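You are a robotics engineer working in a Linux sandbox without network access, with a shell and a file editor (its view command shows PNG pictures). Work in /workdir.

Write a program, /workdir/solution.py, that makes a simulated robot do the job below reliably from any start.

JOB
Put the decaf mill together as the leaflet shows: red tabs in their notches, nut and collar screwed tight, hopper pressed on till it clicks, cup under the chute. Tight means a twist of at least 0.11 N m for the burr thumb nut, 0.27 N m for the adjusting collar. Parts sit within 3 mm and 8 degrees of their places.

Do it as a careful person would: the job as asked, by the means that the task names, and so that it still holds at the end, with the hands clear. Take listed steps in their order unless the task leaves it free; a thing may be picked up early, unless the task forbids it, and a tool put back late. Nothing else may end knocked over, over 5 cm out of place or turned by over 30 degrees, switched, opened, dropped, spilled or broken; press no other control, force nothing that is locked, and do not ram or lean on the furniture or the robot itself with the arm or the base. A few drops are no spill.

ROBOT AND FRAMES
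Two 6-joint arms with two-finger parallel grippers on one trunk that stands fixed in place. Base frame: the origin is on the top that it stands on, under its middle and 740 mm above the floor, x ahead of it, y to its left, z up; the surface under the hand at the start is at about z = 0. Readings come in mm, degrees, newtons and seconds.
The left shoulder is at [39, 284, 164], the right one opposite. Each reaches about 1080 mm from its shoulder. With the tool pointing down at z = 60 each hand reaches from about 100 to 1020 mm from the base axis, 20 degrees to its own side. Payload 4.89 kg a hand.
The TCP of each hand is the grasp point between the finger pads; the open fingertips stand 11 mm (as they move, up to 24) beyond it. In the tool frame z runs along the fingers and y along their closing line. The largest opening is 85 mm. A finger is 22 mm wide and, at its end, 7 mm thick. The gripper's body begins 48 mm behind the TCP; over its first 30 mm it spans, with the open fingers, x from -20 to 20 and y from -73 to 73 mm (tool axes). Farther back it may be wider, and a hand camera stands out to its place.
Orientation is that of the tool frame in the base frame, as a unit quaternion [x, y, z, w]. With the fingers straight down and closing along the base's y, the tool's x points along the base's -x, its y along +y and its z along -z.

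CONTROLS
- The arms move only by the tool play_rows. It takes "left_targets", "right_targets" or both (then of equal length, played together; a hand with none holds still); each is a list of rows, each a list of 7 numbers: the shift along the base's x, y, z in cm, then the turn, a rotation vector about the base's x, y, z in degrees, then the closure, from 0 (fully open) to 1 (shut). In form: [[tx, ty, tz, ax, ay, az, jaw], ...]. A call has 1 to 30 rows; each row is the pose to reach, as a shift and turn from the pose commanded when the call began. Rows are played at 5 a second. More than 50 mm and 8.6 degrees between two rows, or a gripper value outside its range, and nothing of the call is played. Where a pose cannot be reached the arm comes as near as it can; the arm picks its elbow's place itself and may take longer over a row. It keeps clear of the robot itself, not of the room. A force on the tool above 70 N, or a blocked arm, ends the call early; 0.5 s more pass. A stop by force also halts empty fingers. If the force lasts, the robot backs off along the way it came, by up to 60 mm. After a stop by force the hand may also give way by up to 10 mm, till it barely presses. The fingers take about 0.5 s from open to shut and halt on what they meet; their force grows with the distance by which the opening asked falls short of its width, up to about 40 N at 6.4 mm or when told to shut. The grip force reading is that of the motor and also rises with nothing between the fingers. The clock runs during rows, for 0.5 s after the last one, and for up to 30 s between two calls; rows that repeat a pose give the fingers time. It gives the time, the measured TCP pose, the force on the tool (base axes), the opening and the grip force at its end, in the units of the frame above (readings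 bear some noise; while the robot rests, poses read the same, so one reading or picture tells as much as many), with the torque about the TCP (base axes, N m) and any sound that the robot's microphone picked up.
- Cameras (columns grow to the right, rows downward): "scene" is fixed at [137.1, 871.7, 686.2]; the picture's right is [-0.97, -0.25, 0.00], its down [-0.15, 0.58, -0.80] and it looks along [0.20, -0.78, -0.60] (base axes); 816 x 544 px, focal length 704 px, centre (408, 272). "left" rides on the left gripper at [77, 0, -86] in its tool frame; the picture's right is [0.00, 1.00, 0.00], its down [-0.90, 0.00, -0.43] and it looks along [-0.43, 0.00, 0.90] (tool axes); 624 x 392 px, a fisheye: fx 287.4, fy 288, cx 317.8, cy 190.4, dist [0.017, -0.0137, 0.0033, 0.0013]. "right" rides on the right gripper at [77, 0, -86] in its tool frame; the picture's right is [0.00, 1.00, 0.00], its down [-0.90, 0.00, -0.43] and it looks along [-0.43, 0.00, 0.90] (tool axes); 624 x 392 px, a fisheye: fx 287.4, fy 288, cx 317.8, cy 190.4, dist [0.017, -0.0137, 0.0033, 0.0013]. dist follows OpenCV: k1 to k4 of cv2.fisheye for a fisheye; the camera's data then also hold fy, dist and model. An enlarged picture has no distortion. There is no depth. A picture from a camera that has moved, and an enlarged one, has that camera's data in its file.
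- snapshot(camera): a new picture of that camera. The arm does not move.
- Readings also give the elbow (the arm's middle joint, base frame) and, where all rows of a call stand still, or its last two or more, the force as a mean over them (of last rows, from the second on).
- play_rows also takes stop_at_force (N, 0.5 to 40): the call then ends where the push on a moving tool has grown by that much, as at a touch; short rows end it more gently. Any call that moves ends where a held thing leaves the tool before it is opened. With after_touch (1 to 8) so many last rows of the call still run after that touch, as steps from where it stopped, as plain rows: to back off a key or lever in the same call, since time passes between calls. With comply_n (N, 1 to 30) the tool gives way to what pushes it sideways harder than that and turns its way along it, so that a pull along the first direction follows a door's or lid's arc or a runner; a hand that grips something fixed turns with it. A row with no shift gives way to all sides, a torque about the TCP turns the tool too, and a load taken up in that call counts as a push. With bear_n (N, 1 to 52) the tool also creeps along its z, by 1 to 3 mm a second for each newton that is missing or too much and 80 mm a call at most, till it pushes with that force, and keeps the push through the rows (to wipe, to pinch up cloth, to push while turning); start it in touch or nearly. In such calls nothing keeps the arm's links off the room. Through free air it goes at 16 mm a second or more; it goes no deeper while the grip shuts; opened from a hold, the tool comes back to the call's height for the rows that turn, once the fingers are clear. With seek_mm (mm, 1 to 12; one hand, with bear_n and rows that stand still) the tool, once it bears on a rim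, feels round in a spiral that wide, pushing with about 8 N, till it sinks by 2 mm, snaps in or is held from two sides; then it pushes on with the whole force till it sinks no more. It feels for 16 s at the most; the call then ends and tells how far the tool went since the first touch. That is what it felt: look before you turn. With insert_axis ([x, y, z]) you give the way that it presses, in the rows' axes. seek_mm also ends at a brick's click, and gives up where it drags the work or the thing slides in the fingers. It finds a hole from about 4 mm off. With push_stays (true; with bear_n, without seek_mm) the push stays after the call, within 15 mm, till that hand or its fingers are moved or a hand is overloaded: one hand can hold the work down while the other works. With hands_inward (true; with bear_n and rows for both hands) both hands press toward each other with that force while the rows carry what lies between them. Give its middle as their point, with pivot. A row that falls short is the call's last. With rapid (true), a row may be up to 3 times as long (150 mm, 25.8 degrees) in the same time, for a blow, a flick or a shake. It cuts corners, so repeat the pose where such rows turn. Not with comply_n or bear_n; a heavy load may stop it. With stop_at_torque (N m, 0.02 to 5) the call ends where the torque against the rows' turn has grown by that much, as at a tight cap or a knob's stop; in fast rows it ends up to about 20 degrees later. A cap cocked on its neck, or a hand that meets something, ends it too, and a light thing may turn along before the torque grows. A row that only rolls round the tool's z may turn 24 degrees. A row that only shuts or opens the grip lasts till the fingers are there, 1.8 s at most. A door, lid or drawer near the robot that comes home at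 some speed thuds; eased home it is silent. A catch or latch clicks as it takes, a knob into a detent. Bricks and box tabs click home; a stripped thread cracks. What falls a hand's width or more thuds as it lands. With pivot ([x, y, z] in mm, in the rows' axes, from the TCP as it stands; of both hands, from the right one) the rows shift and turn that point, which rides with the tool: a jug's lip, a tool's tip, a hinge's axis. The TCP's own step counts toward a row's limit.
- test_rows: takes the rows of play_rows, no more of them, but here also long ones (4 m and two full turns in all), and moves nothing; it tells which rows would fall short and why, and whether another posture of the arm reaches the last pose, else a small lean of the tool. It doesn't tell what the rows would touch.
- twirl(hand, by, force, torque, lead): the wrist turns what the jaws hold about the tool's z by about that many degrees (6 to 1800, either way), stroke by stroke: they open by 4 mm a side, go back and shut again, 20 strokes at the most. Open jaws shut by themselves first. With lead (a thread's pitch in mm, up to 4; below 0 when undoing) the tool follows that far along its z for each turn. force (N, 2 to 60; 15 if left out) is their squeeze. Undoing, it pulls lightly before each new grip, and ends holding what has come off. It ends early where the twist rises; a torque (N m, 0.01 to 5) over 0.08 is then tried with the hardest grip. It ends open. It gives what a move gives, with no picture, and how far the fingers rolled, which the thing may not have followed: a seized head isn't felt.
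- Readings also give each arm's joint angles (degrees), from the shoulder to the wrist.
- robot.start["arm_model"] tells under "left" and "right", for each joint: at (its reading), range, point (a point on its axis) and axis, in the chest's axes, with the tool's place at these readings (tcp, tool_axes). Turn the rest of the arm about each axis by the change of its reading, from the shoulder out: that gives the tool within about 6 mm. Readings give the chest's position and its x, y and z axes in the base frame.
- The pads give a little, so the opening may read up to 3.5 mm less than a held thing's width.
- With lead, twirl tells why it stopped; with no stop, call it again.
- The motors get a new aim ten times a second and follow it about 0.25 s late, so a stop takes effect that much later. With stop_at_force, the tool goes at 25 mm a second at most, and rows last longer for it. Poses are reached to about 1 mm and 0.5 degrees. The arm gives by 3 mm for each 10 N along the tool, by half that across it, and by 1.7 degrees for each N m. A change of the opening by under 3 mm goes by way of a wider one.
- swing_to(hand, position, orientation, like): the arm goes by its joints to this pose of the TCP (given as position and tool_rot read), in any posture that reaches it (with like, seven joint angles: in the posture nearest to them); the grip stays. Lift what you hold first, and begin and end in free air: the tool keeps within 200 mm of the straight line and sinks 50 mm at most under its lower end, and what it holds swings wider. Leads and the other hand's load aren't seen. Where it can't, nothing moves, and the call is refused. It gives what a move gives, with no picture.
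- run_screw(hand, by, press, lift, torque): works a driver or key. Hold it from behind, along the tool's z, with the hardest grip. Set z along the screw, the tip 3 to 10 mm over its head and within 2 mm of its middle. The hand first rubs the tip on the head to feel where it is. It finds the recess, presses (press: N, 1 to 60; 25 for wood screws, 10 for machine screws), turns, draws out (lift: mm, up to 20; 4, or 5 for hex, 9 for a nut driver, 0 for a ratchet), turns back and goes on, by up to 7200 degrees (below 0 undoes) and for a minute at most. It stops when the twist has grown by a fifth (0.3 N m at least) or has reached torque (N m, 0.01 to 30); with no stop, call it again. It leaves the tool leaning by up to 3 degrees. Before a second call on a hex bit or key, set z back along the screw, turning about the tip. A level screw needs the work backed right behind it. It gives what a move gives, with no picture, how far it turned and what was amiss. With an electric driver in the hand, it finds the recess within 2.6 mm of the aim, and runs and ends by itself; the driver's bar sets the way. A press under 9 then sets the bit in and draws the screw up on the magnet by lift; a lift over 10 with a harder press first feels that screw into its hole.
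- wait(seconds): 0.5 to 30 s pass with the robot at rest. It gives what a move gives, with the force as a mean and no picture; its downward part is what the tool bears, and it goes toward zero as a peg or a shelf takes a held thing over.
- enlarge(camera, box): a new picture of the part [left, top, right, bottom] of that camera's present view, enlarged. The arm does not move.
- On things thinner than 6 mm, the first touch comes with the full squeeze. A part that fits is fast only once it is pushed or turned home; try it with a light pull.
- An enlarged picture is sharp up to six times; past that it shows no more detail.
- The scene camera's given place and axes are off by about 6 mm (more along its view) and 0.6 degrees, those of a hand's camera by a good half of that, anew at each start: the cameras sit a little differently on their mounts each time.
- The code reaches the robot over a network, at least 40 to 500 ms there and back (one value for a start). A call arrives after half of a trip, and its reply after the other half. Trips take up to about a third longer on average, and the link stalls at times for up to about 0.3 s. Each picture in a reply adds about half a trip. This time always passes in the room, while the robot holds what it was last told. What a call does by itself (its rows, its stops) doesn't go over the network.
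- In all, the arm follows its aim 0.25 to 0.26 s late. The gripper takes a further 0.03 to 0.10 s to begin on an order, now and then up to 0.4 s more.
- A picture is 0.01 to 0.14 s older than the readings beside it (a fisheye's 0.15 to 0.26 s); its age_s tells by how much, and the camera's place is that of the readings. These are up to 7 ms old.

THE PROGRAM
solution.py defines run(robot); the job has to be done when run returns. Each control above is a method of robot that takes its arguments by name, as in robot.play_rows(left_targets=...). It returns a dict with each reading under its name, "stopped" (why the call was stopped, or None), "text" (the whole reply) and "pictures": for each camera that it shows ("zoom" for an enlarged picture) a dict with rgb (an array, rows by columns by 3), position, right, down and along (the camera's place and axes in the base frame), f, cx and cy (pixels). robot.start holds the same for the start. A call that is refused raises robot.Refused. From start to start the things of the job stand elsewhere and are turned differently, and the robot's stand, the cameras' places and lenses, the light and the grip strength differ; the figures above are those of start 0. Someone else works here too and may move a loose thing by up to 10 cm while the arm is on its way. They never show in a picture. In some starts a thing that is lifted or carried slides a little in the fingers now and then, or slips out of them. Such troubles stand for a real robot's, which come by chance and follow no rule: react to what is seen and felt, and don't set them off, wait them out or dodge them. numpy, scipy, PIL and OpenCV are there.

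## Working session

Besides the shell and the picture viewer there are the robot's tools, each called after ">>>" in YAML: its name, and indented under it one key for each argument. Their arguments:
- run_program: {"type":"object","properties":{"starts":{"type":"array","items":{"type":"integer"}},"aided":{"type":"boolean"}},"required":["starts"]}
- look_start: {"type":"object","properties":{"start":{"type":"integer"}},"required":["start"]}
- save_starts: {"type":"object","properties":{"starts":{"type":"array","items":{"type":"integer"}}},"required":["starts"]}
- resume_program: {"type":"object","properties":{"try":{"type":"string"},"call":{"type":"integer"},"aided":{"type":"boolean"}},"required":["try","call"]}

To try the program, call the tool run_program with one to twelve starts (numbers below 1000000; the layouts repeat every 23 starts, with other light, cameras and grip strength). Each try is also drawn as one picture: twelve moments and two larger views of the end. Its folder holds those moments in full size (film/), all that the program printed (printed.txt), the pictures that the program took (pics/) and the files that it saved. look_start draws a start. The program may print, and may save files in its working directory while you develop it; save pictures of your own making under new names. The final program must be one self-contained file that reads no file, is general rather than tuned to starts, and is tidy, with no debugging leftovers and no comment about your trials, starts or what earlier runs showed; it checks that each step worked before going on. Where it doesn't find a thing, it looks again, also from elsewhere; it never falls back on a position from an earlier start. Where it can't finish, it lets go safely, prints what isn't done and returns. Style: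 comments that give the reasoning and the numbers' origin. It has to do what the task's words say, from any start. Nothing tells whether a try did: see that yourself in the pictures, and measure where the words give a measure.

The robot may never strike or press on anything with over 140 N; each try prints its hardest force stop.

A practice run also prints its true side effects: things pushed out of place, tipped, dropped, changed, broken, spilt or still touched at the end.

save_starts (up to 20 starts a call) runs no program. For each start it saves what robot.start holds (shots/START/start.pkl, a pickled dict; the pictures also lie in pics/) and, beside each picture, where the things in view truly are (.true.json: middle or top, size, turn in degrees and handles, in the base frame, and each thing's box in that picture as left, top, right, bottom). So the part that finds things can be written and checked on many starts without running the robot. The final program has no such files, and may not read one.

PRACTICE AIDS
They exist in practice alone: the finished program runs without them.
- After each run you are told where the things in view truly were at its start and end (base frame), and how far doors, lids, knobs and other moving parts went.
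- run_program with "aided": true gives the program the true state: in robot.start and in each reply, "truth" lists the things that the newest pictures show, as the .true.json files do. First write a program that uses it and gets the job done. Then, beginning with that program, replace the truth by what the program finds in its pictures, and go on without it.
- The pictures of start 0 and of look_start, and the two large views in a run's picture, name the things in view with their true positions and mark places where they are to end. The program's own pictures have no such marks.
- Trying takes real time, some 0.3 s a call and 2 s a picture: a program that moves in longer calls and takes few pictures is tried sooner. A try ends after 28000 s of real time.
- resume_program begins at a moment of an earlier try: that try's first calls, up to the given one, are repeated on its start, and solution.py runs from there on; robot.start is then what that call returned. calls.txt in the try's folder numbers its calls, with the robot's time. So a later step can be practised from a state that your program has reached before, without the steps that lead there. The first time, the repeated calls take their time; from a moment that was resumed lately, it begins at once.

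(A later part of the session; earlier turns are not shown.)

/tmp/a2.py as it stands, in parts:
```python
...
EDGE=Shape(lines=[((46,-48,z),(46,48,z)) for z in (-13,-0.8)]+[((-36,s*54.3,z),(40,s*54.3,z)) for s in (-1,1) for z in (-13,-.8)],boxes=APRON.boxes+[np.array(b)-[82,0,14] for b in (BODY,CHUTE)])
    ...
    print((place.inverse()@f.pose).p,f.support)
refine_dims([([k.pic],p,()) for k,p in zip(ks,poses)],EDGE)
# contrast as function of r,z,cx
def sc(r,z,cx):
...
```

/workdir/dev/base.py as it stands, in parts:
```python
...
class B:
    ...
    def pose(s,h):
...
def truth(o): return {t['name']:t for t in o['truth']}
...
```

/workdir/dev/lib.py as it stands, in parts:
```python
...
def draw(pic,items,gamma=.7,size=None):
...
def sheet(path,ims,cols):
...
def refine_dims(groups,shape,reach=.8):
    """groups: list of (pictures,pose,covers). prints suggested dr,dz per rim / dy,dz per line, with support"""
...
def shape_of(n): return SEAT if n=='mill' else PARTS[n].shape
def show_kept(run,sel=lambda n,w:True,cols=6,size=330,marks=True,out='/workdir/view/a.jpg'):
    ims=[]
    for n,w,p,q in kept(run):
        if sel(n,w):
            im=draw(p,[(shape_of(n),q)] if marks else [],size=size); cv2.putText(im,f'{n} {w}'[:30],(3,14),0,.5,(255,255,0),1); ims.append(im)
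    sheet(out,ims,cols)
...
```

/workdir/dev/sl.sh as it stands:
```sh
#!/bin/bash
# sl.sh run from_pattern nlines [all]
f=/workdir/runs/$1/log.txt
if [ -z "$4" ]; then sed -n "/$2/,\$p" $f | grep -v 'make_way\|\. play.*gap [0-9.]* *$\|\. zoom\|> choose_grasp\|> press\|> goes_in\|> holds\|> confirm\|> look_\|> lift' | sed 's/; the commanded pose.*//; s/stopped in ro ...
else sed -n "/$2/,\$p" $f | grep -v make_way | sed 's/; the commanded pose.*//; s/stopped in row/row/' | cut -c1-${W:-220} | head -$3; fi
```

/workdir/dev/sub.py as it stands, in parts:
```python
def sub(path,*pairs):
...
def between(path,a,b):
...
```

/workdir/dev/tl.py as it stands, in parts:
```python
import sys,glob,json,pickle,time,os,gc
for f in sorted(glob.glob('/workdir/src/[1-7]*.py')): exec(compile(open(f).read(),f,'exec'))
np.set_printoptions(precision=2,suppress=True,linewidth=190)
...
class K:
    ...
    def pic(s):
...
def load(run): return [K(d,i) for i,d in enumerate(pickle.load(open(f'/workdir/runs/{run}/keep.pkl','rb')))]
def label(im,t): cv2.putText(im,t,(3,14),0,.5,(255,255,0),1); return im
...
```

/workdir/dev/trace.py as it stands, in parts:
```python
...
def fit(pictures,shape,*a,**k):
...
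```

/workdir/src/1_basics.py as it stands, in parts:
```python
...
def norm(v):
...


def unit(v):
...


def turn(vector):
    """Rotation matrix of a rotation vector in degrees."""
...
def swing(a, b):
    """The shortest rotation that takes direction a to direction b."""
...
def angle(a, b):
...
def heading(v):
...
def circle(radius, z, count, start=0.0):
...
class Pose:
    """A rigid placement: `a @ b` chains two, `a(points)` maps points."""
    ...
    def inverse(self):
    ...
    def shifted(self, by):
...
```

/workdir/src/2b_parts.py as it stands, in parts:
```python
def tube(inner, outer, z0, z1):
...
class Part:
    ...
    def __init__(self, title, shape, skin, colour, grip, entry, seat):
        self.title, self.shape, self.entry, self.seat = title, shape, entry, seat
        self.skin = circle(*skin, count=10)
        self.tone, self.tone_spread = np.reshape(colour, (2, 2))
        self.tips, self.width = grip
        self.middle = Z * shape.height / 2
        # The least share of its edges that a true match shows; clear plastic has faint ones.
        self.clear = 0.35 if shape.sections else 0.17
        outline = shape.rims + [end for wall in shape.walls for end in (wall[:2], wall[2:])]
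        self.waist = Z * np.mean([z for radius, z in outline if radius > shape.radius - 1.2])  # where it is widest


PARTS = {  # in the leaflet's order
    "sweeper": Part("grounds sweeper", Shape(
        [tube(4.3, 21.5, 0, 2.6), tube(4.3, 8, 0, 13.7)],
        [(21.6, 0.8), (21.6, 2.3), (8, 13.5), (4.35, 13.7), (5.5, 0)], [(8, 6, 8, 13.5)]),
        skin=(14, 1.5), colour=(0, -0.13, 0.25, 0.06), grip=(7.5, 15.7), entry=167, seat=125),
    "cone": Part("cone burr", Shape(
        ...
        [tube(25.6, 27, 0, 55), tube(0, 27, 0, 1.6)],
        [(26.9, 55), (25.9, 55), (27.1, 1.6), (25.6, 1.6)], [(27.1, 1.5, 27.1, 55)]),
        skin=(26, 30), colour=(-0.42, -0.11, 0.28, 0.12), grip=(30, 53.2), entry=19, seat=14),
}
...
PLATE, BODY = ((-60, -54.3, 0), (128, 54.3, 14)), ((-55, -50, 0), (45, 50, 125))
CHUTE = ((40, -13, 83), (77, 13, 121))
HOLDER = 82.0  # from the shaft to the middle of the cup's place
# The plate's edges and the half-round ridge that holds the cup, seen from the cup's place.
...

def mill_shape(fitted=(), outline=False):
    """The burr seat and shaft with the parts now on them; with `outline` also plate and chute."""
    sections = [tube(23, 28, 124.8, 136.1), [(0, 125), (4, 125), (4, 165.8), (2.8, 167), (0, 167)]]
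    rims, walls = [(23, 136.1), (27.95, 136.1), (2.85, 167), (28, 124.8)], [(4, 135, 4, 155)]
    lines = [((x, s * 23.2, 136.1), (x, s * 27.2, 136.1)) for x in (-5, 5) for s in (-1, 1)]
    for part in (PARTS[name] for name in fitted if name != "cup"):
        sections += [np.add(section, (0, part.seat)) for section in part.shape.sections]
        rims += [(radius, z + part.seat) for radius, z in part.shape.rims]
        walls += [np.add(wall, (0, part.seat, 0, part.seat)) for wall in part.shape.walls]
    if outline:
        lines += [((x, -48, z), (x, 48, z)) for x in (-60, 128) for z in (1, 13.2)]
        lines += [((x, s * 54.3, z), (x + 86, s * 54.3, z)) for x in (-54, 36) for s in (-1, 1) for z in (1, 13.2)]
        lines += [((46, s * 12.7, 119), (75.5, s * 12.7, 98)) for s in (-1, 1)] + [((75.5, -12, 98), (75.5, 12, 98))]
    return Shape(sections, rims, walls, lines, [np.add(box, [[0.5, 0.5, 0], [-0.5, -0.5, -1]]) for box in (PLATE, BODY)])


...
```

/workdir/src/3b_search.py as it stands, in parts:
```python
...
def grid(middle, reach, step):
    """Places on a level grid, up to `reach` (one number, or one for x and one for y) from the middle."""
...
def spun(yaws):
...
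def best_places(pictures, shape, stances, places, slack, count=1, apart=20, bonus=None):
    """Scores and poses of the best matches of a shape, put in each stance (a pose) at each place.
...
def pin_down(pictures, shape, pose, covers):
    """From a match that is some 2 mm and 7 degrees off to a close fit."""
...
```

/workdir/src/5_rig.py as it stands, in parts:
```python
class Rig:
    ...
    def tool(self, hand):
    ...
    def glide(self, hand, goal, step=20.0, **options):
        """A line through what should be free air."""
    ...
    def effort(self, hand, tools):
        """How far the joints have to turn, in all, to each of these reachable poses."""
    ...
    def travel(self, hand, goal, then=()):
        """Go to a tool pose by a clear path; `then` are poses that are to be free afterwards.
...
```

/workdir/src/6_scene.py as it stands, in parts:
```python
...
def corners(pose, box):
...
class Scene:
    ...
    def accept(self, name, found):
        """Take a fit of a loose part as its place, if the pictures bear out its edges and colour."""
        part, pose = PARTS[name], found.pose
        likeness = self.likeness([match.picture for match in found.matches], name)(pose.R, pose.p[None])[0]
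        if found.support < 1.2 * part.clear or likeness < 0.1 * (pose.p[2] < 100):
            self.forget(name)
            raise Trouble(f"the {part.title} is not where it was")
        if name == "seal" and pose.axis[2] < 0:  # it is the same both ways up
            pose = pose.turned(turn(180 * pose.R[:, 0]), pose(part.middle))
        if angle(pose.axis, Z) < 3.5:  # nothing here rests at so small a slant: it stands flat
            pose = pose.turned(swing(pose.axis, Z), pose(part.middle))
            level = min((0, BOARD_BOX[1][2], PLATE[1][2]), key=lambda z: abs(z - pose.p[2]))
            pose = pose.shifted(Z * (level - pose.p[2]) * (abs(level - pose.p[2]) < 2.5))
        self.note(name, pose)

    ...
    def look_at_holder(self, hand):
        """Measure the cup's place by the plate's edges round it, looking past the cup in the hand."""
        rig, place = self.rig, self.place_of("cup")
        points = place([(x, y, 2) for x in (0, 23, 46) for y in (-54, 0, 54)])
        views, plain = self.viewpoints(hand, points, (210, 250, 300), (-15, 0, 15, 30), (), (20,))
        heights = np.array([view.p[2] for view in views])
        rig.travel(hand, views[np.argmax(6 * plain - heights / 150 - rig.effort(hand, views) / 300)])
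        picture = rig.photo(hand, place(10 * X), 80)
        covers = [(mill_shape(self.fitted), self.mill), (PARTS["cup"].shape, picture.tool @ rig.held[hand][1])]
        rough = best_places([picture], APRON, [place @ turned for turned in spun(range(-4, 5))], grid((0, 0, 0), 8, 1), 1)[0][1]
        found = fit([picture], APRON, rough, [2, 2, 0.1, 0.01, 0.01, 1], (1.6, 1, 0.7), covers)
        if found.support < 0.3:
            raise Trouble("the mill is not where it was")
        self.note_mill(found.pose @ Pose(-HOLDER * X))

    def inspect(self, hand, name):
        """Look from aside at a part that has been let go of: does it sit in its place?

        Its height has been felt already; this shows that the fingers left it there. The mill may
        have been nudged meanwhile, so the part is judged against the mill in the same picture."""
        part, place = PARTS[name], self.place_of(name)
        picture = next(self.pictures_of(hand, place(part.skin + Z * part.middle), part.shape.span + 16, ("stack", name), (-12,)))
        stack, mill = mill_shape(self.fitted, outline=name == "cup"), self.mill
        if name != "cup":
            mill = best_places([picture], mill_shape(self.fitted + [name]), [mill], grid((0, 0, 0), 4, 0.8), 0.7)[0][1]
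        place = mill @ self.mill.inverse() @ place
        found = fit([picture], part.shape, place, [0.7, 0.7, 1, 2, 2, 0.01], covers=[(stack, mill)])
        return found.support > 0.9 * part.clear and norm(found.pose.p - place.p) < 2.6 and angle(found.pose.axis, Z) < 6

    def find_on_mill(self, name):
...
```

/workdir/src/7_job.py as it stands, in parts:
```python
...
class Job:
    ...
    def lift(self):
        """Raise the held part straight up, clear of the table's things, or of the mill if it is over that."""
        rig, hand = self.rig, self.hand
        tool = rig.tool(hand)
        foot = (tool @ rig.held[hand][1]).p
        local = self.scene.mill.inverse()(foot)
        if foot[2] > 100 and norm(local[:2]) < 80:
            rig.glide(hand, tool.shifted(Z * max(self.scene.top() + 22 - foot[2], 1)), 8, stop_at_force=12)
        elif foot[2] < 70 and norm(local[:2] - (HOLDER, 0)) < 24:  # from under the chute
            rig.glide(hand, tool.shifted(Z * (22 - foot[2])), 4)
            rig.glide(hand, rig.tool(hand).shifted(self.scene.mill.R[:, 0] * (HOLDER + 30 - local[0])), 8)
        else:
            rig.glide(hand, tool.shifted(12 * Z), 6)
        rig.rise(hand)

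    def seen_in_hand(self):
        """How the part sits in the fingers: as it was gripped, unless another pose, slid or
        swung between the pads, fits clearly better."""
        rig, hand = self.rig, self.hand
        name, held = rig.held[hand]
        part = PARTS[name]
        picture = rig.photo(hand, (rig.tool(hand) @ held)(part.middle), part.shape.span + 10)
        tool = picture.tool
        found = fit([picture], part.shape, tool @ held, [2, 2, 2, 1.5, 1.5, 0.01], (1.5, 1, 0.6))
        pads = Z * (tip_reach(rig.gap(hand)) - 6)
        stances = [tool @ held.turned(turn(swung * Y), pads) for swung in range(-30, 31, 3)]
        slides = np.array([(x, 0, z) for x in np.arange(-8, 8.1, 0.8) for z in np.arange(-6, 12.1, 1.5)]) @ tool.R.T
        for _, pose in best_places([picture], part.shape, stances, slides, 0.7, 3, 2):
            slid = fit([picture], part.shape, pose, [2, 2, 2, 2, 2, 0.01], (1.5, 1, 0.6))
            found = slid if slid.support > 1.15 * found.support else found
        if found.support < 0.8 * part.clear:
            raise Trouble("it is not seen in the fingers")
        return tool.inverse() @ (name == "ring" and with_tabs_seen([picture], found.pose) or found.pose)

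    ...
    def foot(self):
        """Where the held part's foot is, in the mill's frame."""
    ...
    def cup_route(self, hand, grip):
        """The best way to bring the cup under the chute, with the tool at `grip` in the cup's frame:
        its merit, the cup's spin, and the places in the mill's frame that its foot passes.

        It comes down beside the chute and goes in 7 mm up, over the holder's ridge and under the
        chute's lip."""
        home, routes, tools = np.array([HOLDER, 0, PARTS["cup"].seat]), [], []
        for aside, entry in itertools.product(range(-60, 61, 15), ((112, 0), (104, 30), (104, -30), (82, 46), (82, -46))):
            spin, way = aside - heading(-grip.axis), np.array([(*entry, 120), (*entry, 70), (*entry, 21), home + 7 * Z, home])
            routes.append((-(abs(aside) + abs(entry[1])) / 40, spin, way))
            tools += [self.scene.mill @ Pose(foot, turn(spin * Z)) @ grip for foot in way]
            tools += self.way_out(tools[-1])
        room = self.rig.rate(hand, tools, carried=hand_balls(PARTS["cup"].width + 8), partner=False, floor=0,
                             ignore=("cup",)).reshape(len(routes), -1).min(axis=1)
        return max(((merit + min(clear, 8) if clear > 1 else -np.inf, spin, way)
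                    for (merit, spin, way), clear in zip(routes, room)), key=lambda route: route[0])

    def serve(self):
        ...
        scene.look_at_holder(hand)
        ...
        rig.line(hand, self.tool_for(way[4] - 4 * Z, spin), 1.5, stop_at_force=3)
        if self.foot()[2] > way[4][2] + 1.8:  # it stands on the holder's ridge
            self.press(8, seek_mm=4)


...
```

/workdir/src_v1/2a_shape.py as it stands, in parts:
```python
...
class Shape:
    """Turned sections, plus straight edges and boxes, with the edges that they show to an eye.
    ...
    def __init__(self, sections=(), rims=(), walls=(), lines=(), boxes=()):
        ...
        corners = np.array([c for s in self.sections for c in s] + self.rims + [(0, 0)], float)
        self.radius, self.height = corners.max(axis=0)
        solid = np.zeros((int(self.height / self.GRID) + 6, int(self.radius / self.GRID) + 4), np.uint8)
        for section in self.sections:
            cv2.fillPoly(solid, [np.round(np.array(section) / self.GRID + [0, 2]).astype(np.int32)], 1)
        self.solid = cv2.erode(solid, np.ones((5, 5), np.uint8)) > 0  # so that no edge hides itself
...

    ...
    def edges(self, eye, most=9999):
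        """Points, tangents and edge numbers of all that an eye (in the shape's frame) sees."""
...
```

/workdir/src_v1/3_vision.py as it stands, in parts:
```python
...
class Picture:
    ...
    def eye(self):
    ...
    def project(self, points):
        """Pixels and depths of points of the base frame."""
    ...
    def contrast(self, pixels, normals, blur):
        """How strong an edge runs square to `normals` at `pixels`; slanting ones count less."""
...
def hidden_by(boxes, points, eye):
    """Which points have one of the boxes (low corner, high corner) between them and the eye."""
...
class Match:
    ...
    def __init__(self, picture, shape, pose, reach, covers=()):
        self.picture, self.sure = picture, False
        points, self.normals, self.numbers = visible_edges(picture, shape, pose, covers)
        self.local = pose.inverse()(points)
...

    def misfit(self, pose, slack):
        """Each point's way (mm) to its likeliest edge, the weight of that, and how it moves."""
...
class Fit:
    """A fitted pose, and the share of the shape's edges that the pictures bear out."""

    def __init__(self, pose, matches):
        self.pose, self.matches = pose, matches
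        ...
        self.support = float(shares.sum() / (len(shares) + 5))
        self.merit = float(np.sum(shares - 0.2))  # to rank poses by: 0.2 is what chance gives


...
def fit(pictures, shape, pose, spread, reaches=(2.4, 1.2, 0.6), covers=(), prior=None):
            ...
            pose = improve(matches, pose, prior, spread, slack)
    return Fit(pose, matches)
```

View /workdir/start0/pics/000_scene.png

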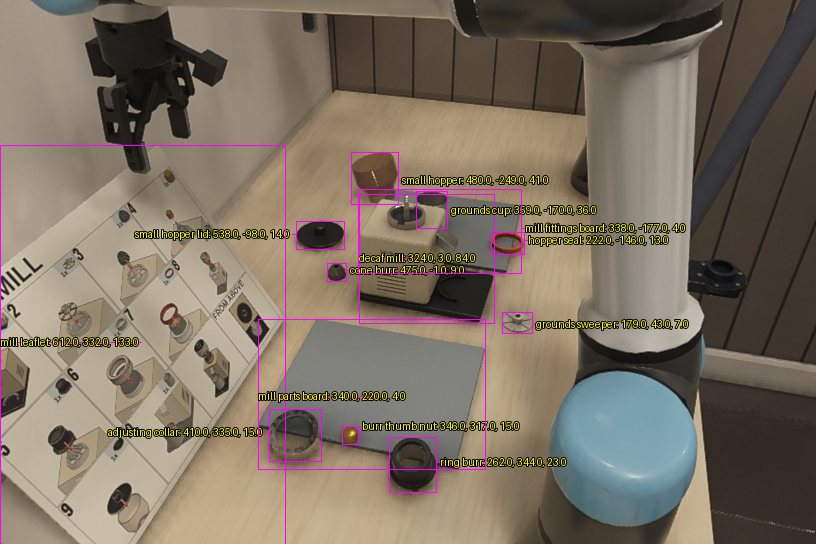

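```bash
cd /workdir && cat > /tmp/a3.py <<'EOF'
exec(open('/tmp/a2.py').read().split('# contrast as')[0].replace('refine_dims','#'))
def model(cx,ri,ro,h):
    return Shape([tube(ri,ro,-3,h)],[(ri,h),(ro,h),(ri,0),(ro,0)])
def sc(d,show=False):
    cx,ri,ro,h=d; sh=model(*d); tot=[];ims=[]
    for k,p in zip(ks,poses):
        q=p@Pose((cx,0,0)); eye=q.inverse()(k.pic.eye.p); P,T,n=sh.edges(eye); vis=(P[:,0]<0)&~hidden_by(EDGE.boxes[1:],P,eye)
        P,T=P[vis],T[vis]; u=k.pic.project(q(P))[0]; al=unit(k.pic.project(q(P+.1*T))[0]-u)
        c=k.pic.contrast(u,al[:,::-1]*[1,-1],1.0); tot.append(c/(c+.15)-.25)
        if show:
            im=cv2.resize((255*(k.pic.rgb[:,:,::-1]/255.)**.5).astype(np.uint8),None,fx=2,fy=2,interpolation=cv2.INTER_CUBIC)
            for x,y in u: cv2.circle(im,(int(2*x+1),int(2*y+1)),1,(0,255,0),-1)
            c=(2*k.pic.project(q(np.array([-10.,0,0])))[0]).astype(int); ims.append(cv2.getRectSubPix(im,(520,520),tuple(map(float,c))))
    if show: sheet('/workdir/view/a.jpg',ims,3)
    return np.concatenate(tot).sum()
best=[]
for h in (4,5,6,7,8):
    r=minimize(lambda d:-sc(d),[0.3,28.5,32,h],method='Nelder-Mead',options=dict(xatol=.05,fatol=.05,initial_simplex=np.array([0.3,28.5,32,h])+np.vstack([np.zeros(4),np.eye(4)*.6]))); print(r.x,r.fun); best.append((r.fun,list(r.x)))
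sc(min(best)[1],True)
EOF
python3 /tmp/a3.py
```

```text
[-0.77  1.17 -0.02] 0.8102107154363812
[ 0.18 -0.54  0.11] 0.7007242819660822
[ 0.08 -0.27  0.14] 0.7782750245635315
[-0.15  0.25 -0.08] 0.8616563591990377
[-0.21 -1.    0.04] 0.6261579006791579
[-0.7  -0.02 -0.13] 0.8164505767446066
[ 0.39 29.08 31.83  3.9 ] -106.07633972167969
[ 0.54 28.64 31.53  6.12] -111.69902038574219
[-0.01 28.48 31.18  7.92] -123.90080261230469
[ 0.54 28.72 31.37  8.1 ] -127.59671783447266
[ 0.74 28.9  31.5   8.04] -126.05934143066406
```

View /workdir/view/a.jpg

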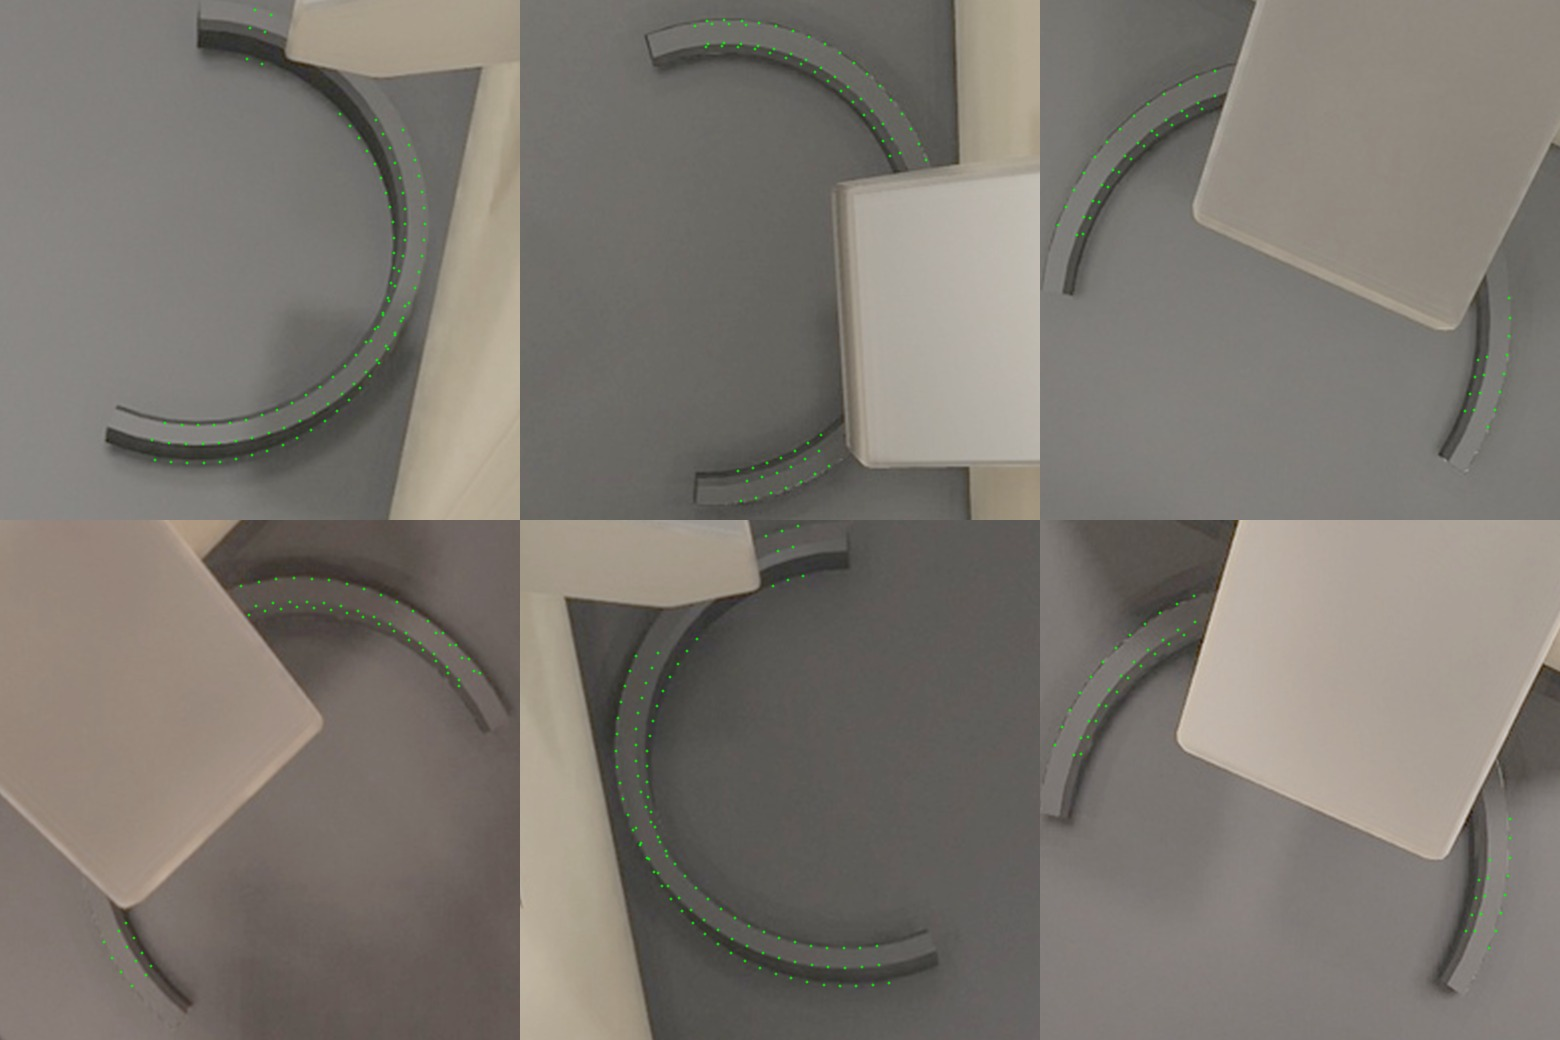

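```bash
cd /workdir && W=200 dev/sl.sh 028_start13 '===== hopper' 32 | tail -22; echo; W=220 dev/sl.sh 028_start11 '> lower lid' 22; cat > /tmp/a4.py <<'EOF'
exec(open('/workdir/dev/tl.py').read())
ims=[]
for run in ['028_start13','028_start7','028_start11']:
    for k in load(run):
        if k.part=='hopper' and k.held and 'look_at_mill' not in k.why:
            held=k.held[1]; part=PARTS['hopper']; tool=k.pic.tool
            f=fit([k.pic],part.shape,tool@held,[2,2,2,1.5,1.5,.01],(1.5,1,.6))
            print(run,k.n,k.why,held.p,(tool.inverse()@f.pose).p,f.support,(tool@held)(part.middle)-k.truth['hopper']['centre'],k.truth['hopper']['tilt'])
            ims.append(label(draw(k.pic,[(part.shape,tool@held)],size=500),f'{run} {k.n}'))
sheet('/workdir/view/a.jpg',ims[0::2]+ims[1::2],3)
EOF
python3 /tmp/a4.py
```

```text
 339  797.9   = held [ 0.3  0.  63.3] axis [  -0.   -0. -100.] | hopper foot [ 550.9 -316.4    0. ] tilt 0.2 err [-0.1 -0.2  0. ] tt 0 misjudged [-0.9  0.   1.3] [4.4s]
 341  801.6 > set_in hopper
 346  808.7     = mill [425.2 -65.8   0. ] head -1.6 err [-0.8  0.3] dyaw 0.4 sup 0.34 0.29 0.27 0.29 0.47 0.56 [0.8s]
 349  813.1     = held [ 3.3  0.3 61.4] axis [  -0.3   -0.5 -100. ] | hopper foot [421.2 -66.4 195. ] tilt 0.2 err [-2.7 -1.4  2. ] tt 0 sup 0.28 0.33 0.31 0.28 [0.4s]
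 349  813.1   > lower hopper 30
 353  822.2         . play_ r 20 {'bear_n': 7} p [426.9 -65.1 219.4] F [-5.8 -4.8  5.5] gap 78.8  heard: snap
 354  823.1         = foot [ -1.5  -1.  158. ] [0.0s]
 354  823.1       = True foot [ -1.5  -1.  158. ] [0.0s]
 354  823.1     = True foot [ -1.5  -1.  158. ] [0.0s]
 354  823.1 > drive_home hopper
 354  823.1   = foot [ -1.5  -1.  158. ] latched True [0.0s]
 354  823.1 > let_go
 356  826.5 ===== lid356
 356  826.5 > take lid
 356  826.5     = right local [ 0.   0.  36.7] lean 0 merit 2.0 [0.3s]
 356  826.5   > examine right lid
 362  838.1     = lid foot [ 355.6 -255.3    8. ] tilt 0.0 err [-0.4 -0.3 -0.8] tt 0 sup 0.75 0.75 0.42 0.33 0.33 [3.0s]
 362  838.1     = right local [ 0.   0.  36.7] lean 0 merit 7.0 [0.3s]
 364  847.2   > allows right
 365  847.2     . test every row is in reach
 365  847.2     = True [0.0s]
 368  852.2     = lid foot [ 355.6 -255.3    8. ] tilt 0.0 err [-0.4 -0.3 -0.8] tt 0 sup 0.77 0.71 [0.2s]

 434  942.0   > lower lid 195
 437  949.7     . play_ l 20 {'stop_at_force': 2} p [361.5 -42.1 258.5] F [ 0.3  0.  -0.3] gap 21.8 STOP row 20 (left hand): the force on the tool changed by as much as was asked
 439  952.8         = foot [ -0.2  -0.1 221.1] [0.0s]
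 439  952.8       = True foot [ -0.2  -0.1 221.1] [0.0s]
 439  952.8     = True foot [ -0.2  -0.1 221.1] [0.0s]
 439  952.8 > drive_home lid
 439  952.8   = foot [ -0.2  -0.1 221.1] latched True [0.0s]
 439  952.8 > let_go
 441  955.8 > inspect left lid
 445  959.6   = False 0.73:[-0.9  0.5 -1.1]/0.2 true lid foot [361.9 -42.6 221. ] tilt 0.0 err [-0.1  0.4 -0.8] tt 0 [0.4s]
 445  959.6 > inspect right lid
 449  967.1   = True 0.70:[-1.1  0.1 -0.7]/0.1 true lid foot [361.9 -42.6 221. ] tilt 0.0 err [-0.1  0.4 -0.8] tt 0 [0.8s]
 449  967.1 ===== cup449
 449  967.1 > take cup
 449  967.1     = left local [-2.2  2.2 49.5] lean 18 merit 5.6 [4.5s]
 449  967.1   > examine left cup
 456  984.1     = cup foot [232.1  69.1   8. ] tilt 0.0 err [ 0.1  0.1 -0.5] tt 0 sup 0.68 0.68 0.77 0.23 0.52 [2.8s]
 456  984.1     = left local [-2.2  2.2 49.5] lean 18 merit 10.6 [4.6s]
 458  996.7   > allows left
 459  996.7     . test every row is in reach
 459  996.7     = True [0.0s]
 462 1001.4     = cup foot [232.3  69.    8. ] tilt 0.0 err [ 0.3 -0.  -0.5] tt 0 sup 0.81 0.69 [0.2s]
028_start13 339 take [ 0.28  0.   63.3 ] [-0.34  0.12 64.85] 0.34088597267995396 [-0.09 -0.21  0.  ] 0
028_start13 349 set_in/look_in_hand [ 0.28  0.   63.3 ] [ 0.24  0.11 64.05] 0.286082044019266 [-0.03 -0.17  0.1 ] 0
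028_start7 338 take [-0.35  0.   63.2 ] [-0.82  0.18 64.44] 0.31941601584438634 [ 0.13 -0.1   0.  ] 0
028_start7 348 set_in/look_in_hand [-0.35  0.   63.2 ] [-0.79  0.19 64.3 ] 0.39456306681425585 [ 0.48 -0.1  -0.1 ] 1
028_start11 389 take [-0.23 -0.   63.  ] [-0.99  0.24 63.7 ] 0.3026428559049723 [-0.01 -0.07 -0.  ] 0
028_start11 398 set_in/look_in_hand [-0.23 -0.   63.  ] [-1.02  0.22 63.64] 0.3426417090085493 [ 0.3   0.22 -0.7 ] 0
```

View /workdir/view/a.jpg

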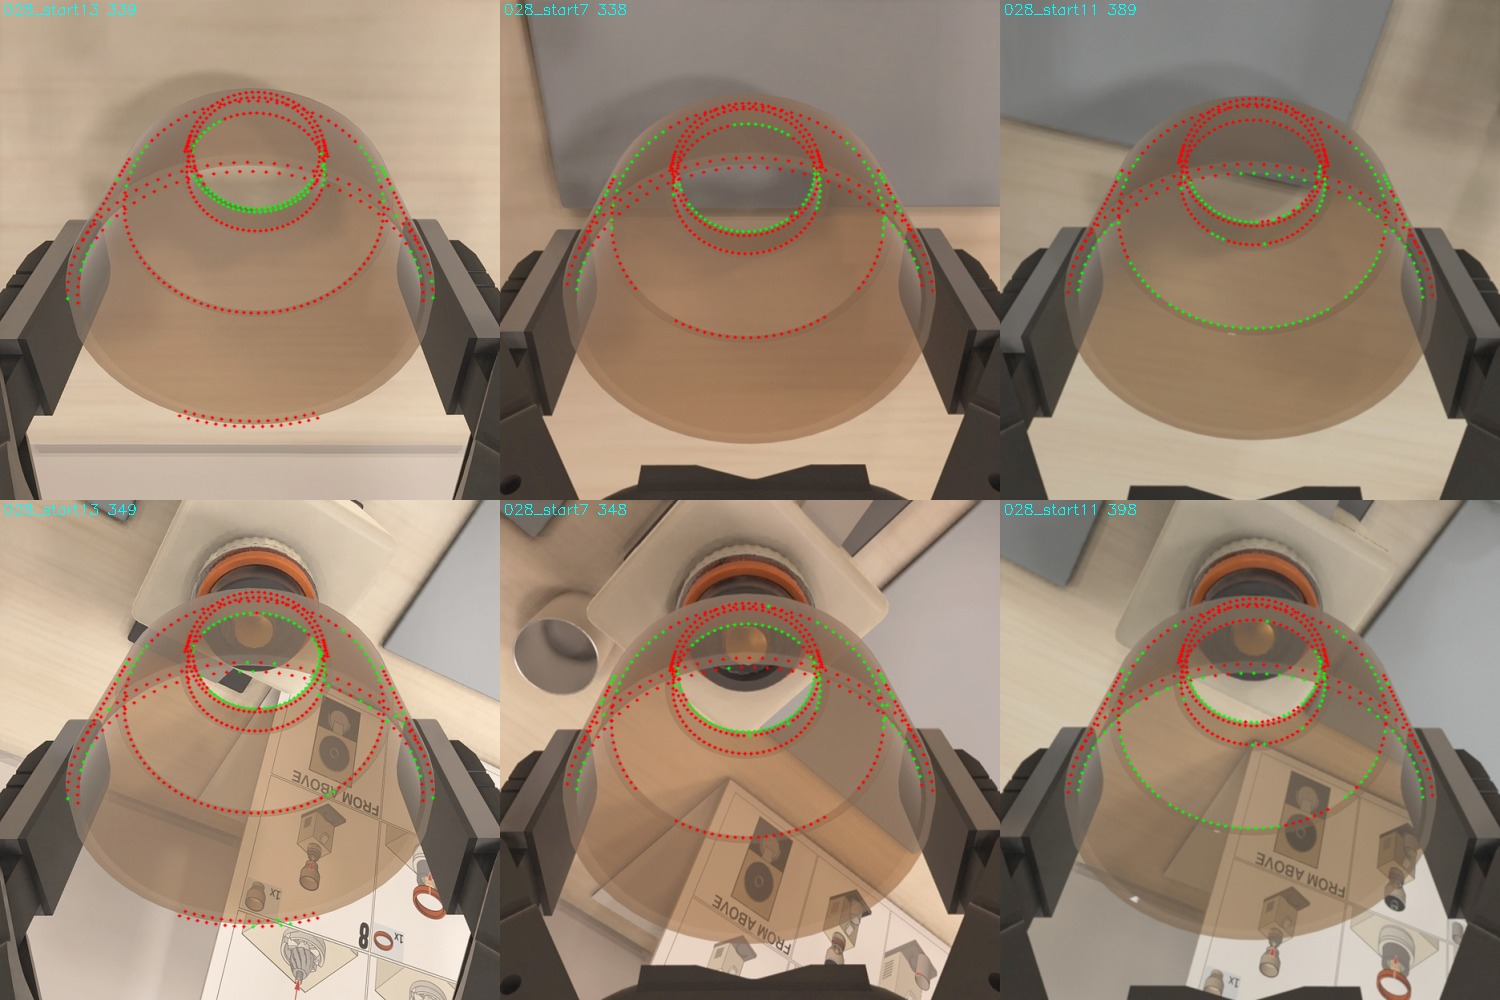

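```bash
cd /workdir && cat > /tmp/a5.py <<'EOF'
exec(open('/workdir/dev/tl.py').read())
ims=[]
for run in ['026_start8','028_start7']:
    n=0
    for k in load(run):
        if k.part=='cup' and 'examine' in k.why:
            t=k.truth['cup']
            if run.endswith('8') and t['tilt']<100: continue
            print(run,k.i,k.n,k.why,t['centre'],t['tilt'])
            if n<(4 if run.endswith('8') else 2): ims.append(label(cv2.resize((255*(k.pic.rgb[:,:,::-1]/255.)**.8).astype(np.uint8),(450,450)),f'{run} {k.n}'))
            n+=1
sheet('/workdir/view/a.jpg',ims,3)
EOF
python3 /tmp/a5.py
```

```text
026_start8 144 563 seek/examine [52.0, -180.0, 28.0] 180
026_start8 145 566 seek/examine [52.0, -180.0, 28.0] 180
026_start8 146 568 take/examine [52.0, -180.0, 28.0] 180
026_start8 147 570 take/examine [52.0, -180.0, 28.0] 180
026_start8 152 597 take/examine [225.0, -175.0, 36.0] 180
026_start8 153 599 take/examine [225.0, -175.0, 36.0] 180
026_start8 158 626 take/examine [471.0, -1.0, 28.0] 180
026_start8 159 628 take/examine [471.0, -1.0, 28.0] 180
026_start8 164 653 take/examine [296.0, -175.0, 36.0] 180
026_start8 165 655 take/examine [296.0, -175.0, 36.0] 180
028_start7 87 399 take/examine [497.0, -36.0, 28.0] 0
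028_start7 88 402 take/examine [497.0, -36.0, 28.0] 0
```

View /workdir/view/a.jpg

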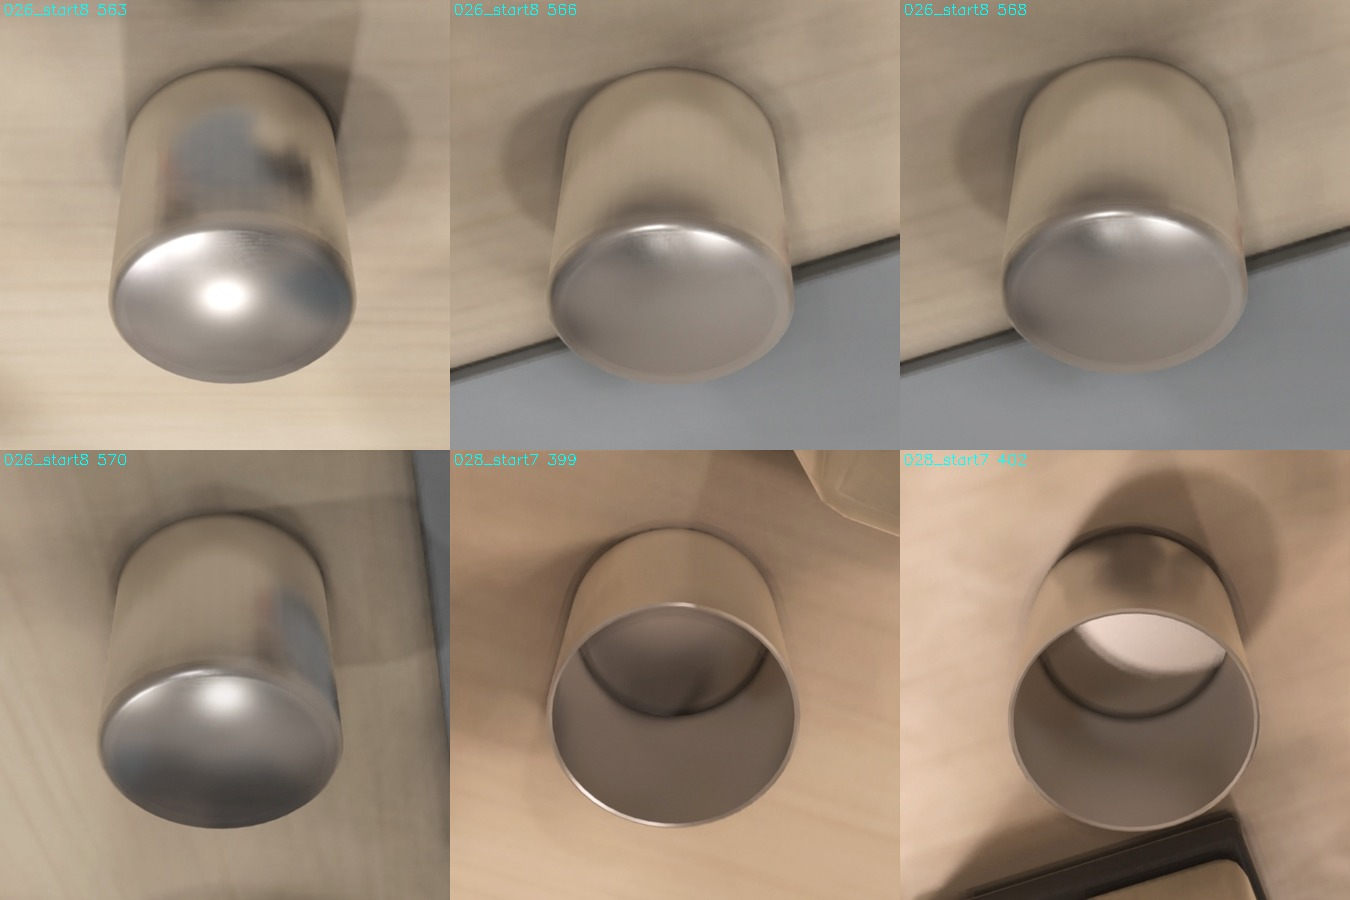

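```bash
cd /workdir && cat > /tmp/a6.py <<'EOF'
exec(open('/workdir/dev/tl.py').read())
part=PARTS['cup']
def per(f):
    out={}
    for m in f.matches:
        w=m.misfit(f.pose,.25)[1]
        for n in np.unique(m.numbers): out.setdefault(int(n),[]).extend(w[m.numbers==n])
    return ' '.join(f'{n}:{len(v)}/{np.mean(v):.2f}' for n,v in sorted(out.items()))
import glob,os
for run in ['026_start8']+[os.path.basename(r) for r in sorted(glob.glob('/workdir/runs/028_*'))]:
    ks=[k for k in load(run) if k.part=='cup' and 'examine' in k.why]
    for a,b in zip(ks[::2],ks[1::2]):
        t=a.truth['cup']; c=np.array(t['centre'],float); print(run,a.n,t['tilt'])
        for ax in (Z,-Z):
            p=Pose(c-27.5*ax,swing(Z,ax)); f=pin_down([a.pic,b.pic],part.shape,p,()); print('   ',ax[2],f'{f.support:.2f} {f.merit:.0f}',per(f))
EOF
python3 /tmp/a6.py
```

```text
026_start8 504 0
    1.0 0.65 232 0:154/0.59 1:150/0.73 2:76/0.75 3:35/0.44 4:96/0.65
    -1.0 0.66 130 0:73/0.74 1:7/0.25 2:99/0.67 4:96/0.66
026_start8 531 0
    1.0 0.67 245 0:154/0.68 1:150/0.74 2:75/0.82 3:40/0.50 4:96/0.52
    -1.0 0.59 109 0:73/0.73 1:4/0.27 2:99/0.64 4:96/0.48
026_start8 563 180
    1.0 0.48 137 0:154/0.22 1:150/0.49 2:79/0.74 3:7/0.40 4:96/0.68
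    -1.0 0.55 97 0:76/0.72 1:5/0.30 2:96/0.34 4:96/0.66
026_start8 568 180
    1.0 0.49 144 0:154/0.20 1:150/0.55 2:79/0.78 3:13/0.50 4:96/0.63
    -1.0 0.49 83 0:76/0.78 1:9/0.04 2:96/0.31 4:96/0.51
026_start8 597 180
    1.0 0.50 153 0:154/0.30 1:150/0.52 2:76/0.78 3:34/0.04 4:96/0.72
    -1.0 0.53 94 0:73/0.77 1:9/0.02 2:98/0.33 4:96/0.63
026_start8 626 180
    1.0 0.37 93 0:154/0.24 1:150/0.41 2:74/0.65 3:64/0.03 4:96/0.54
    -1.0 0.44 69 0:71/0.73 1:3/0.19 2:103/0.24 4:96/0.48
026_start8 653 180
    1.0 0.46 138 0:154/0.29 1:150/0.48 2:75/0.70 3:39/0.13 4:96/0.69
    -1.0 0.45 70 0:73/0.53 1:6/0.09 2:100/0.34 4:96/0.55
028_start11 452 0
    1.0 0.68 259 0:154/0.71 1:150/0.71 2:73/0.75 3:64/0.40 4:96/0.73
    -1.0 0.77 159 0:69/0.87 1:5/0.76 2:104/0.72 4:96/0.78
028_start13 398 0
    1.0 0.63 235 0:154/0.66 1:150/0.70 2:73/0.75 3:62/0.42 4:96/0.57
    -1.0 0.60 112 0:70/0.75 1:3/0.79 2:102/0.58 4:96/0.55
028_start2 534 0
    1.0 0.71 274 0:154/0.79 1:150/0.76 2:72/0.72 3:64/0.53 4:96/0.63
    -1.0 0.73 151 0:70/0.85 1:5/0.69 2:104/0.75 4:96/0.68
028_start2 601 0
    1.0 0.75 278 0:154/0.79 1:150/0.81 2:78/0.56 3:18/0.42 4:96/0.85
    -1.0 0.65 124 0:74/0.69 1:4/0.17 2:96/0.58 4:96/0.75
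028_start2 608 0
    1.0 0.68 242 0:154/0.77 1:150/0.83 2:78/0.24 3:15/0.51 4:96/0.74
    -1.0 0.56 101 0:76/0.38 1:5/0.32 2:95/0.58 4:96/0.73
028_start2 639 0
    1.0 0.76 294 0:154/0.80 1:150/0.74 2:75/0.75 3:43/0.49 4:96/0.89
    -1.0 0.71 139 0:73/0.79 1:1/0.84 2:98/0.61 4:96/0.77
028_start2 674 0
    1.0 0.73 267 0:154/0.68 1:150/0.83 2:78/0.81 3:18/0.77 4:96/0.63
    -1.0 0.65 123 0:74/0.91 1:2/0.05 2:94/0.59 4:96/0.56
028_start7 399 0
    1.0 0.62 227 0:154/0.61 1:150/0.75 2:73/0.65 3:64/0.50 4:96/0.50
    -1.0 0.50 86 0:70/0.74 1:4/0.80 2:106/0.37 4:96/0.49
```

```bash
cd /workdir && cat > /tmp/a7.py <<'EOF'
exec(open('/workdir/dev/tl.py').read())
ks=[k for k in load('026_start8') if k.part=='cup' and 'examine' in k.why and k.truth['cup']['tilt']==180]
sh=Shape([tube(25.6, 27, 0, 55), tube(0, 27, 0, 1.6)],[(26.9, 55), (25.9, 55), (27.1, 1.6), (25.6, 1.6),(25.6,0)], [(27.1, 1.5, 27.1, 55)])
G=[]
for a,b in zip(ks[::2],ks[1::2]):
    c=np.array(a.truth['cup']['centre'],float); z=0 if c[2]<30 else 8
    p=Pose([*c[:2],z+55],swing(Z,-Z)); f=fit([a.pic,b.pic],sh,p,[1,1,.1,.1,.1,.01],(1.2,.8)); G.append(([a.pic,b.pic],f.pose,())); print(f.support,f.pose.p-p.p)
refine_dims(G,sh,1.0)
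EOF
python3 /tmp/a7.py
```

```text
0.47201453257976383 [1.17 0.81 0.08]
0.4173376690826522 [1.37 0.61 0.1 ]
0.5118641130171566 [0.88 0.21 0.11]
0.3946996873496846 [0.4  0.56 0.1 ]
0.5505685746708495 [-0.02  0.48  0.12]
0 (26.9, 55) n 367 sup 0.57 d [-0.01 -0.16]
1 (25.9, 55) n 17 sup 0.36 d [0.11 0.06]
2 (27.1, 1.6) n 496 sup 0.30 d [0.03 0.21]
4 (25.6, 0) n 750 sup 0.43 d [ 0.12 -0.18]
5 (27.1, 1.5, 27.1, 55) n 480 sup 0.66 d [0.06 0.  ]
```

```bash
cd /workdir && cat > /tmp/e2.py <<'EOF'
import sys; sys.path.insert(0,'/workdir/dev')
from sub import *
S='/workdir/src/'
sub(S+'2a_shape.py',
("""        self.radius, self.height = corners.max(axis=0)
""","""        self.radius, self.height = corners.max(axis=0)
        # The least share of its edges that a true match shows; clear plastic has faint ones.
        self.clear = 0.35 if self.sections or self.lines else 0.17
"""))
sub(S+'2b_parts.py',
("""        # The least share of its edges that a true match shows; clear plastic has faint ones.
        self.clear = 0.35 if shape.sections else 0.17
""",""),
("(27.1, 1.6), (25.6, 1.6)]","(27.1, 1.6), (25.6, 1.6), (25.7, 0)]"),
(between(S+'2b_parts.py',"HOLDER = 82.0","\n\n\ndef mill_shape"),
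'''HOLDER = 82.0  # from the shaft to the middle of the cup's place, within a half-round ridge
RIDGE = 6  # its height; it leaves the cup 1.6 mm of play
# The plate's edges round the cup's place, seen from there.
APRON = Shape(lines=[((46, -48, z), (46, 48, z)) for z in (-13, -0.8)]
              + [((-36, s * 54.3, z), (40, s * 54.3, z)) for s in (-1, 1) for z in (-13, -0.8)],
              boxes=[((-140, -53.8, -13.5), (45.5, 53.8, -1))] + [np.subtract(box, (HOLDER, 0, 14)) for box in (BODY, CHUTE)])'''))
sub(S+'3_vision.py',
("def __init__(self, pose, matches):","def __init__(self, shape, pose, matches):"),
("        self.merit = float(np.sum(shares - 0.2))  # to rank poses by: 0.2 is what chance gives\n",
 "        self.merit = float(np.sum(shares - 1.15 * shape.clear))  # to rank poses by: missing edges cost\n"),
("return Fit(pose, matches)","return Fit(shape, pose, matches)"),
("points, self.normals, self.numbers = visible_edges","points, self.normals, self.numbers = visible_edges"))
for f in ('6_scene.py','7_job.py'):
    s=open(S+f).read().replace('part.clear','part.shape.clear'); open(S+f,'w').write(s)
sub(S+'6_scene.py',
("""        rig.travel(hand, views[np.argmax(6 * plain - heights / 150 - rig.effort(hand, views) / 300)])
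""","""        tilts = np.array([angle((view @ rig.held[hand][1]).axis, Z) for view in views])
        rig.travel(hand, views[np.argmax(6 * plain - heights / 150 - tilts / 30 - rig.effort(hand, views) / 300)])
"""),
("(210, 250, 300), (-15, 0, 15, 30), (), (20,))","(210, 250, 300), range(-30, 31, 15), (), (20,))"),
("""        place = mill @ self.mill.inverse() @ place
        found = fit([picture], part.shape, place, [0.7, 0.7, 1, 2, 2, 0.01], covers=[(stack, mill)])
        return found.support > 0.9 * part.shape.clear and norm(found.pose.p - place.p) < 2.6 and angle(found.pose.axis, Z) < 6
""","""        nudged = mill @ self.mill.inverse() @ place
        found = fit([picture], part.shape, nudged, [0.7, 0.7, 1, 2, 2, 0.01], covers=[(stack, mill)])
        off = min(norm(found.pose.p - pose.p) for pose in (place, nudged))
        return found.support > 0.9 * part.shape.clear and off < 2.6 and angle(found.pose.axis, Z) < 6
"""))
sub(S+'7_job.py',
("""            found = slid if slid.support > 1.15 * found.support else found
""","""            found = slid if slid.support > found.support + 0.08 else found
"""),
("It comes down beside the chute and goes in 7 mm up, over the holder's ridge and under the\n        chute's lip.",
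 "It comes down beside the chute and goes in 3 mm over the holder's ridge, which is 5 mm under\n        the chute's lip."),
("""        home, routes, tools = np.array([HOLDER, 0, PARTS["cup"].seat]), [], []
""","""        home, routes, tools = np.array([HOLDER, 0, PARTS["cup"].seat]), [], []
        over = home + (RIDGE + 3) * Z
"""),
("(*entry, 70), (*entry, 21), home + 7 * Z, home])","(*entry, 70), (*entry, over[2]), over, home])"),
("way[4][2] + 1.8:  # it stands on the holder's ridge","way[4][2] + 0.7 * RIDGE:  # it stands on the ridge"),
("rig.glide(hand, tool.shifted(Z * (22 - foot[2])), 4)","rig.glide(hand, tool.shifted(Z * (PARTS[\"cup\"].seat + RIDGE + 3 - foot[2])), 4)"))
sub(S+'2b_parts.py',("entry=19, seat=14","entry=20, seat=14"))
EOF
python3 /tmp/e2.py && dev/build.sh dev/trace.py && cat > /tmp/a8.py <<'EOF'
exec(open('/workdir/dev/tl.py').read())
for run in ['028_start2','028_start7','028_start11','028_start13']:
    for k in load(run):
        if 'look_at_holder' in k.why:
            picture=k.pic; out=[]
            for d in (Pose(),Pose((4,-3,0),turn(2*Z)),Pose((-5,3,0),turn(-2*Z))):
                true=k.mill@Pose((HOLDER,0,14)); place=true@d
                covers = [(mill_shape(list(PARTS)[:-1]), k.mill), (PARTS["cup"].shape, picture.tool @ k.held[1])]
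                rough = best_places([picture], APRON, [place @ turned for turned in spun(range(-4, 5))], grid((0, 0, 0), 8, 1), 1)[0][1]
                found = fit([picture], APRON, rough, [2, 2, 0.1, 0.01, 0.01, 1], (1.6, 1, 0.7), covers)
                e=true.inverse()@found.pose; out.append(f'{e.p[:2]} {heading(e.R[:,0]):.1f} {found.support:.2f}')
            print(run,k.n,out)
EOF
python3 /tmp/a8.py; python3 /tmp/a6.py | cut -c1-22 | paste - - -
```

```text
028_start2 557 ['[-0.79  1.17] 0.4 0.81', '[-0.79  1.17] 0.4 0.81', '[-0.79  1.17] 0.4 0.81']
028_start2 662 ['[ 0.18 -0.55] 0.1 0.71', '[ 0.18 -0.54] 0.1 0.71', '[ 0.18 -0.55] 0.1 0.71']
028_start2 696 ['[ 0.08 -0.27] 0.2 0.78', '[ 0.08 -0.27] 0.2 0.78', '[ 0.08 -0.28] 0.2 0.78']
028_start7 421 ['[-0.15  0.25] 0.2 0.86', '[-0.15  0.25] 0.2 0.86', '[-0.15  0.25] 0.2 0.86']
028_start11 473 ['[-0.25 -1.04] 0.0 0.63', '[-0.25 -1.04] 0.0 0.63', '[-0.25 -1.04] 0.0 0.63']
028_start13 425 ['[-0.7  -0.02] 0.3 0.82', '[-0.7  -0.02] 0.3 0.82', '[-0.7  -0.02] 0.3 0.82']
026_start8 504 0	    1.0 0.62 121 0:154	    -1.0 0.56 68 0:73/
026_start8 531 0	    1.0 0.65 136 0:154	    -1.0 0.55 63 0:73/
026_start8 563 180	    1.0 0.48 38 0:154/	    -1.0 0.55 63 0:76/
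026_start8 568 180	    1.0 0.49 45 0:154/	    -1.0 0.51 46 0:76/
026_start8 597 180	    1.0 0.46 36 0:154/	    -1.0 0.53 58 0:73/
026_start8 626 180	    1.0 0.34 -37 0:154	    -1.0 0.48 34 0:70/
026_start8 653 180	    1.0 0.44 21 0:154/	    -1.0 0.58 76 0:72/
028_start11 452 0	    1.0 0.63 141 0:154	    -1.0 0.66 114 0:70
028_start13 398 0	    1.0 0.60 121 0:154	    -1.0 0.59 80 0:70/
028_start2 534 0	    1.0 0.66 160 0:154	    -1.0 0.63 101 0:70
028_start2 601 0	    1.0 0.75 178 0:154	    -1.0 0.63 99 0:75/
028_start2 608 0	    1.0 0.68 142 0:154	    -1.0 0.59 80 0:76/
028_start2 639 0	    1.0 0.74 189 0:154	    -1.0 0.68 119 0:73
028_start2 674 0	    1.0 0.73 167 0:154	    -1.0 0.58 78 0:74/
028_start7 399 0	    1.0 0.58 113 0:154	    -1.0 0.57 76 0:71/
```

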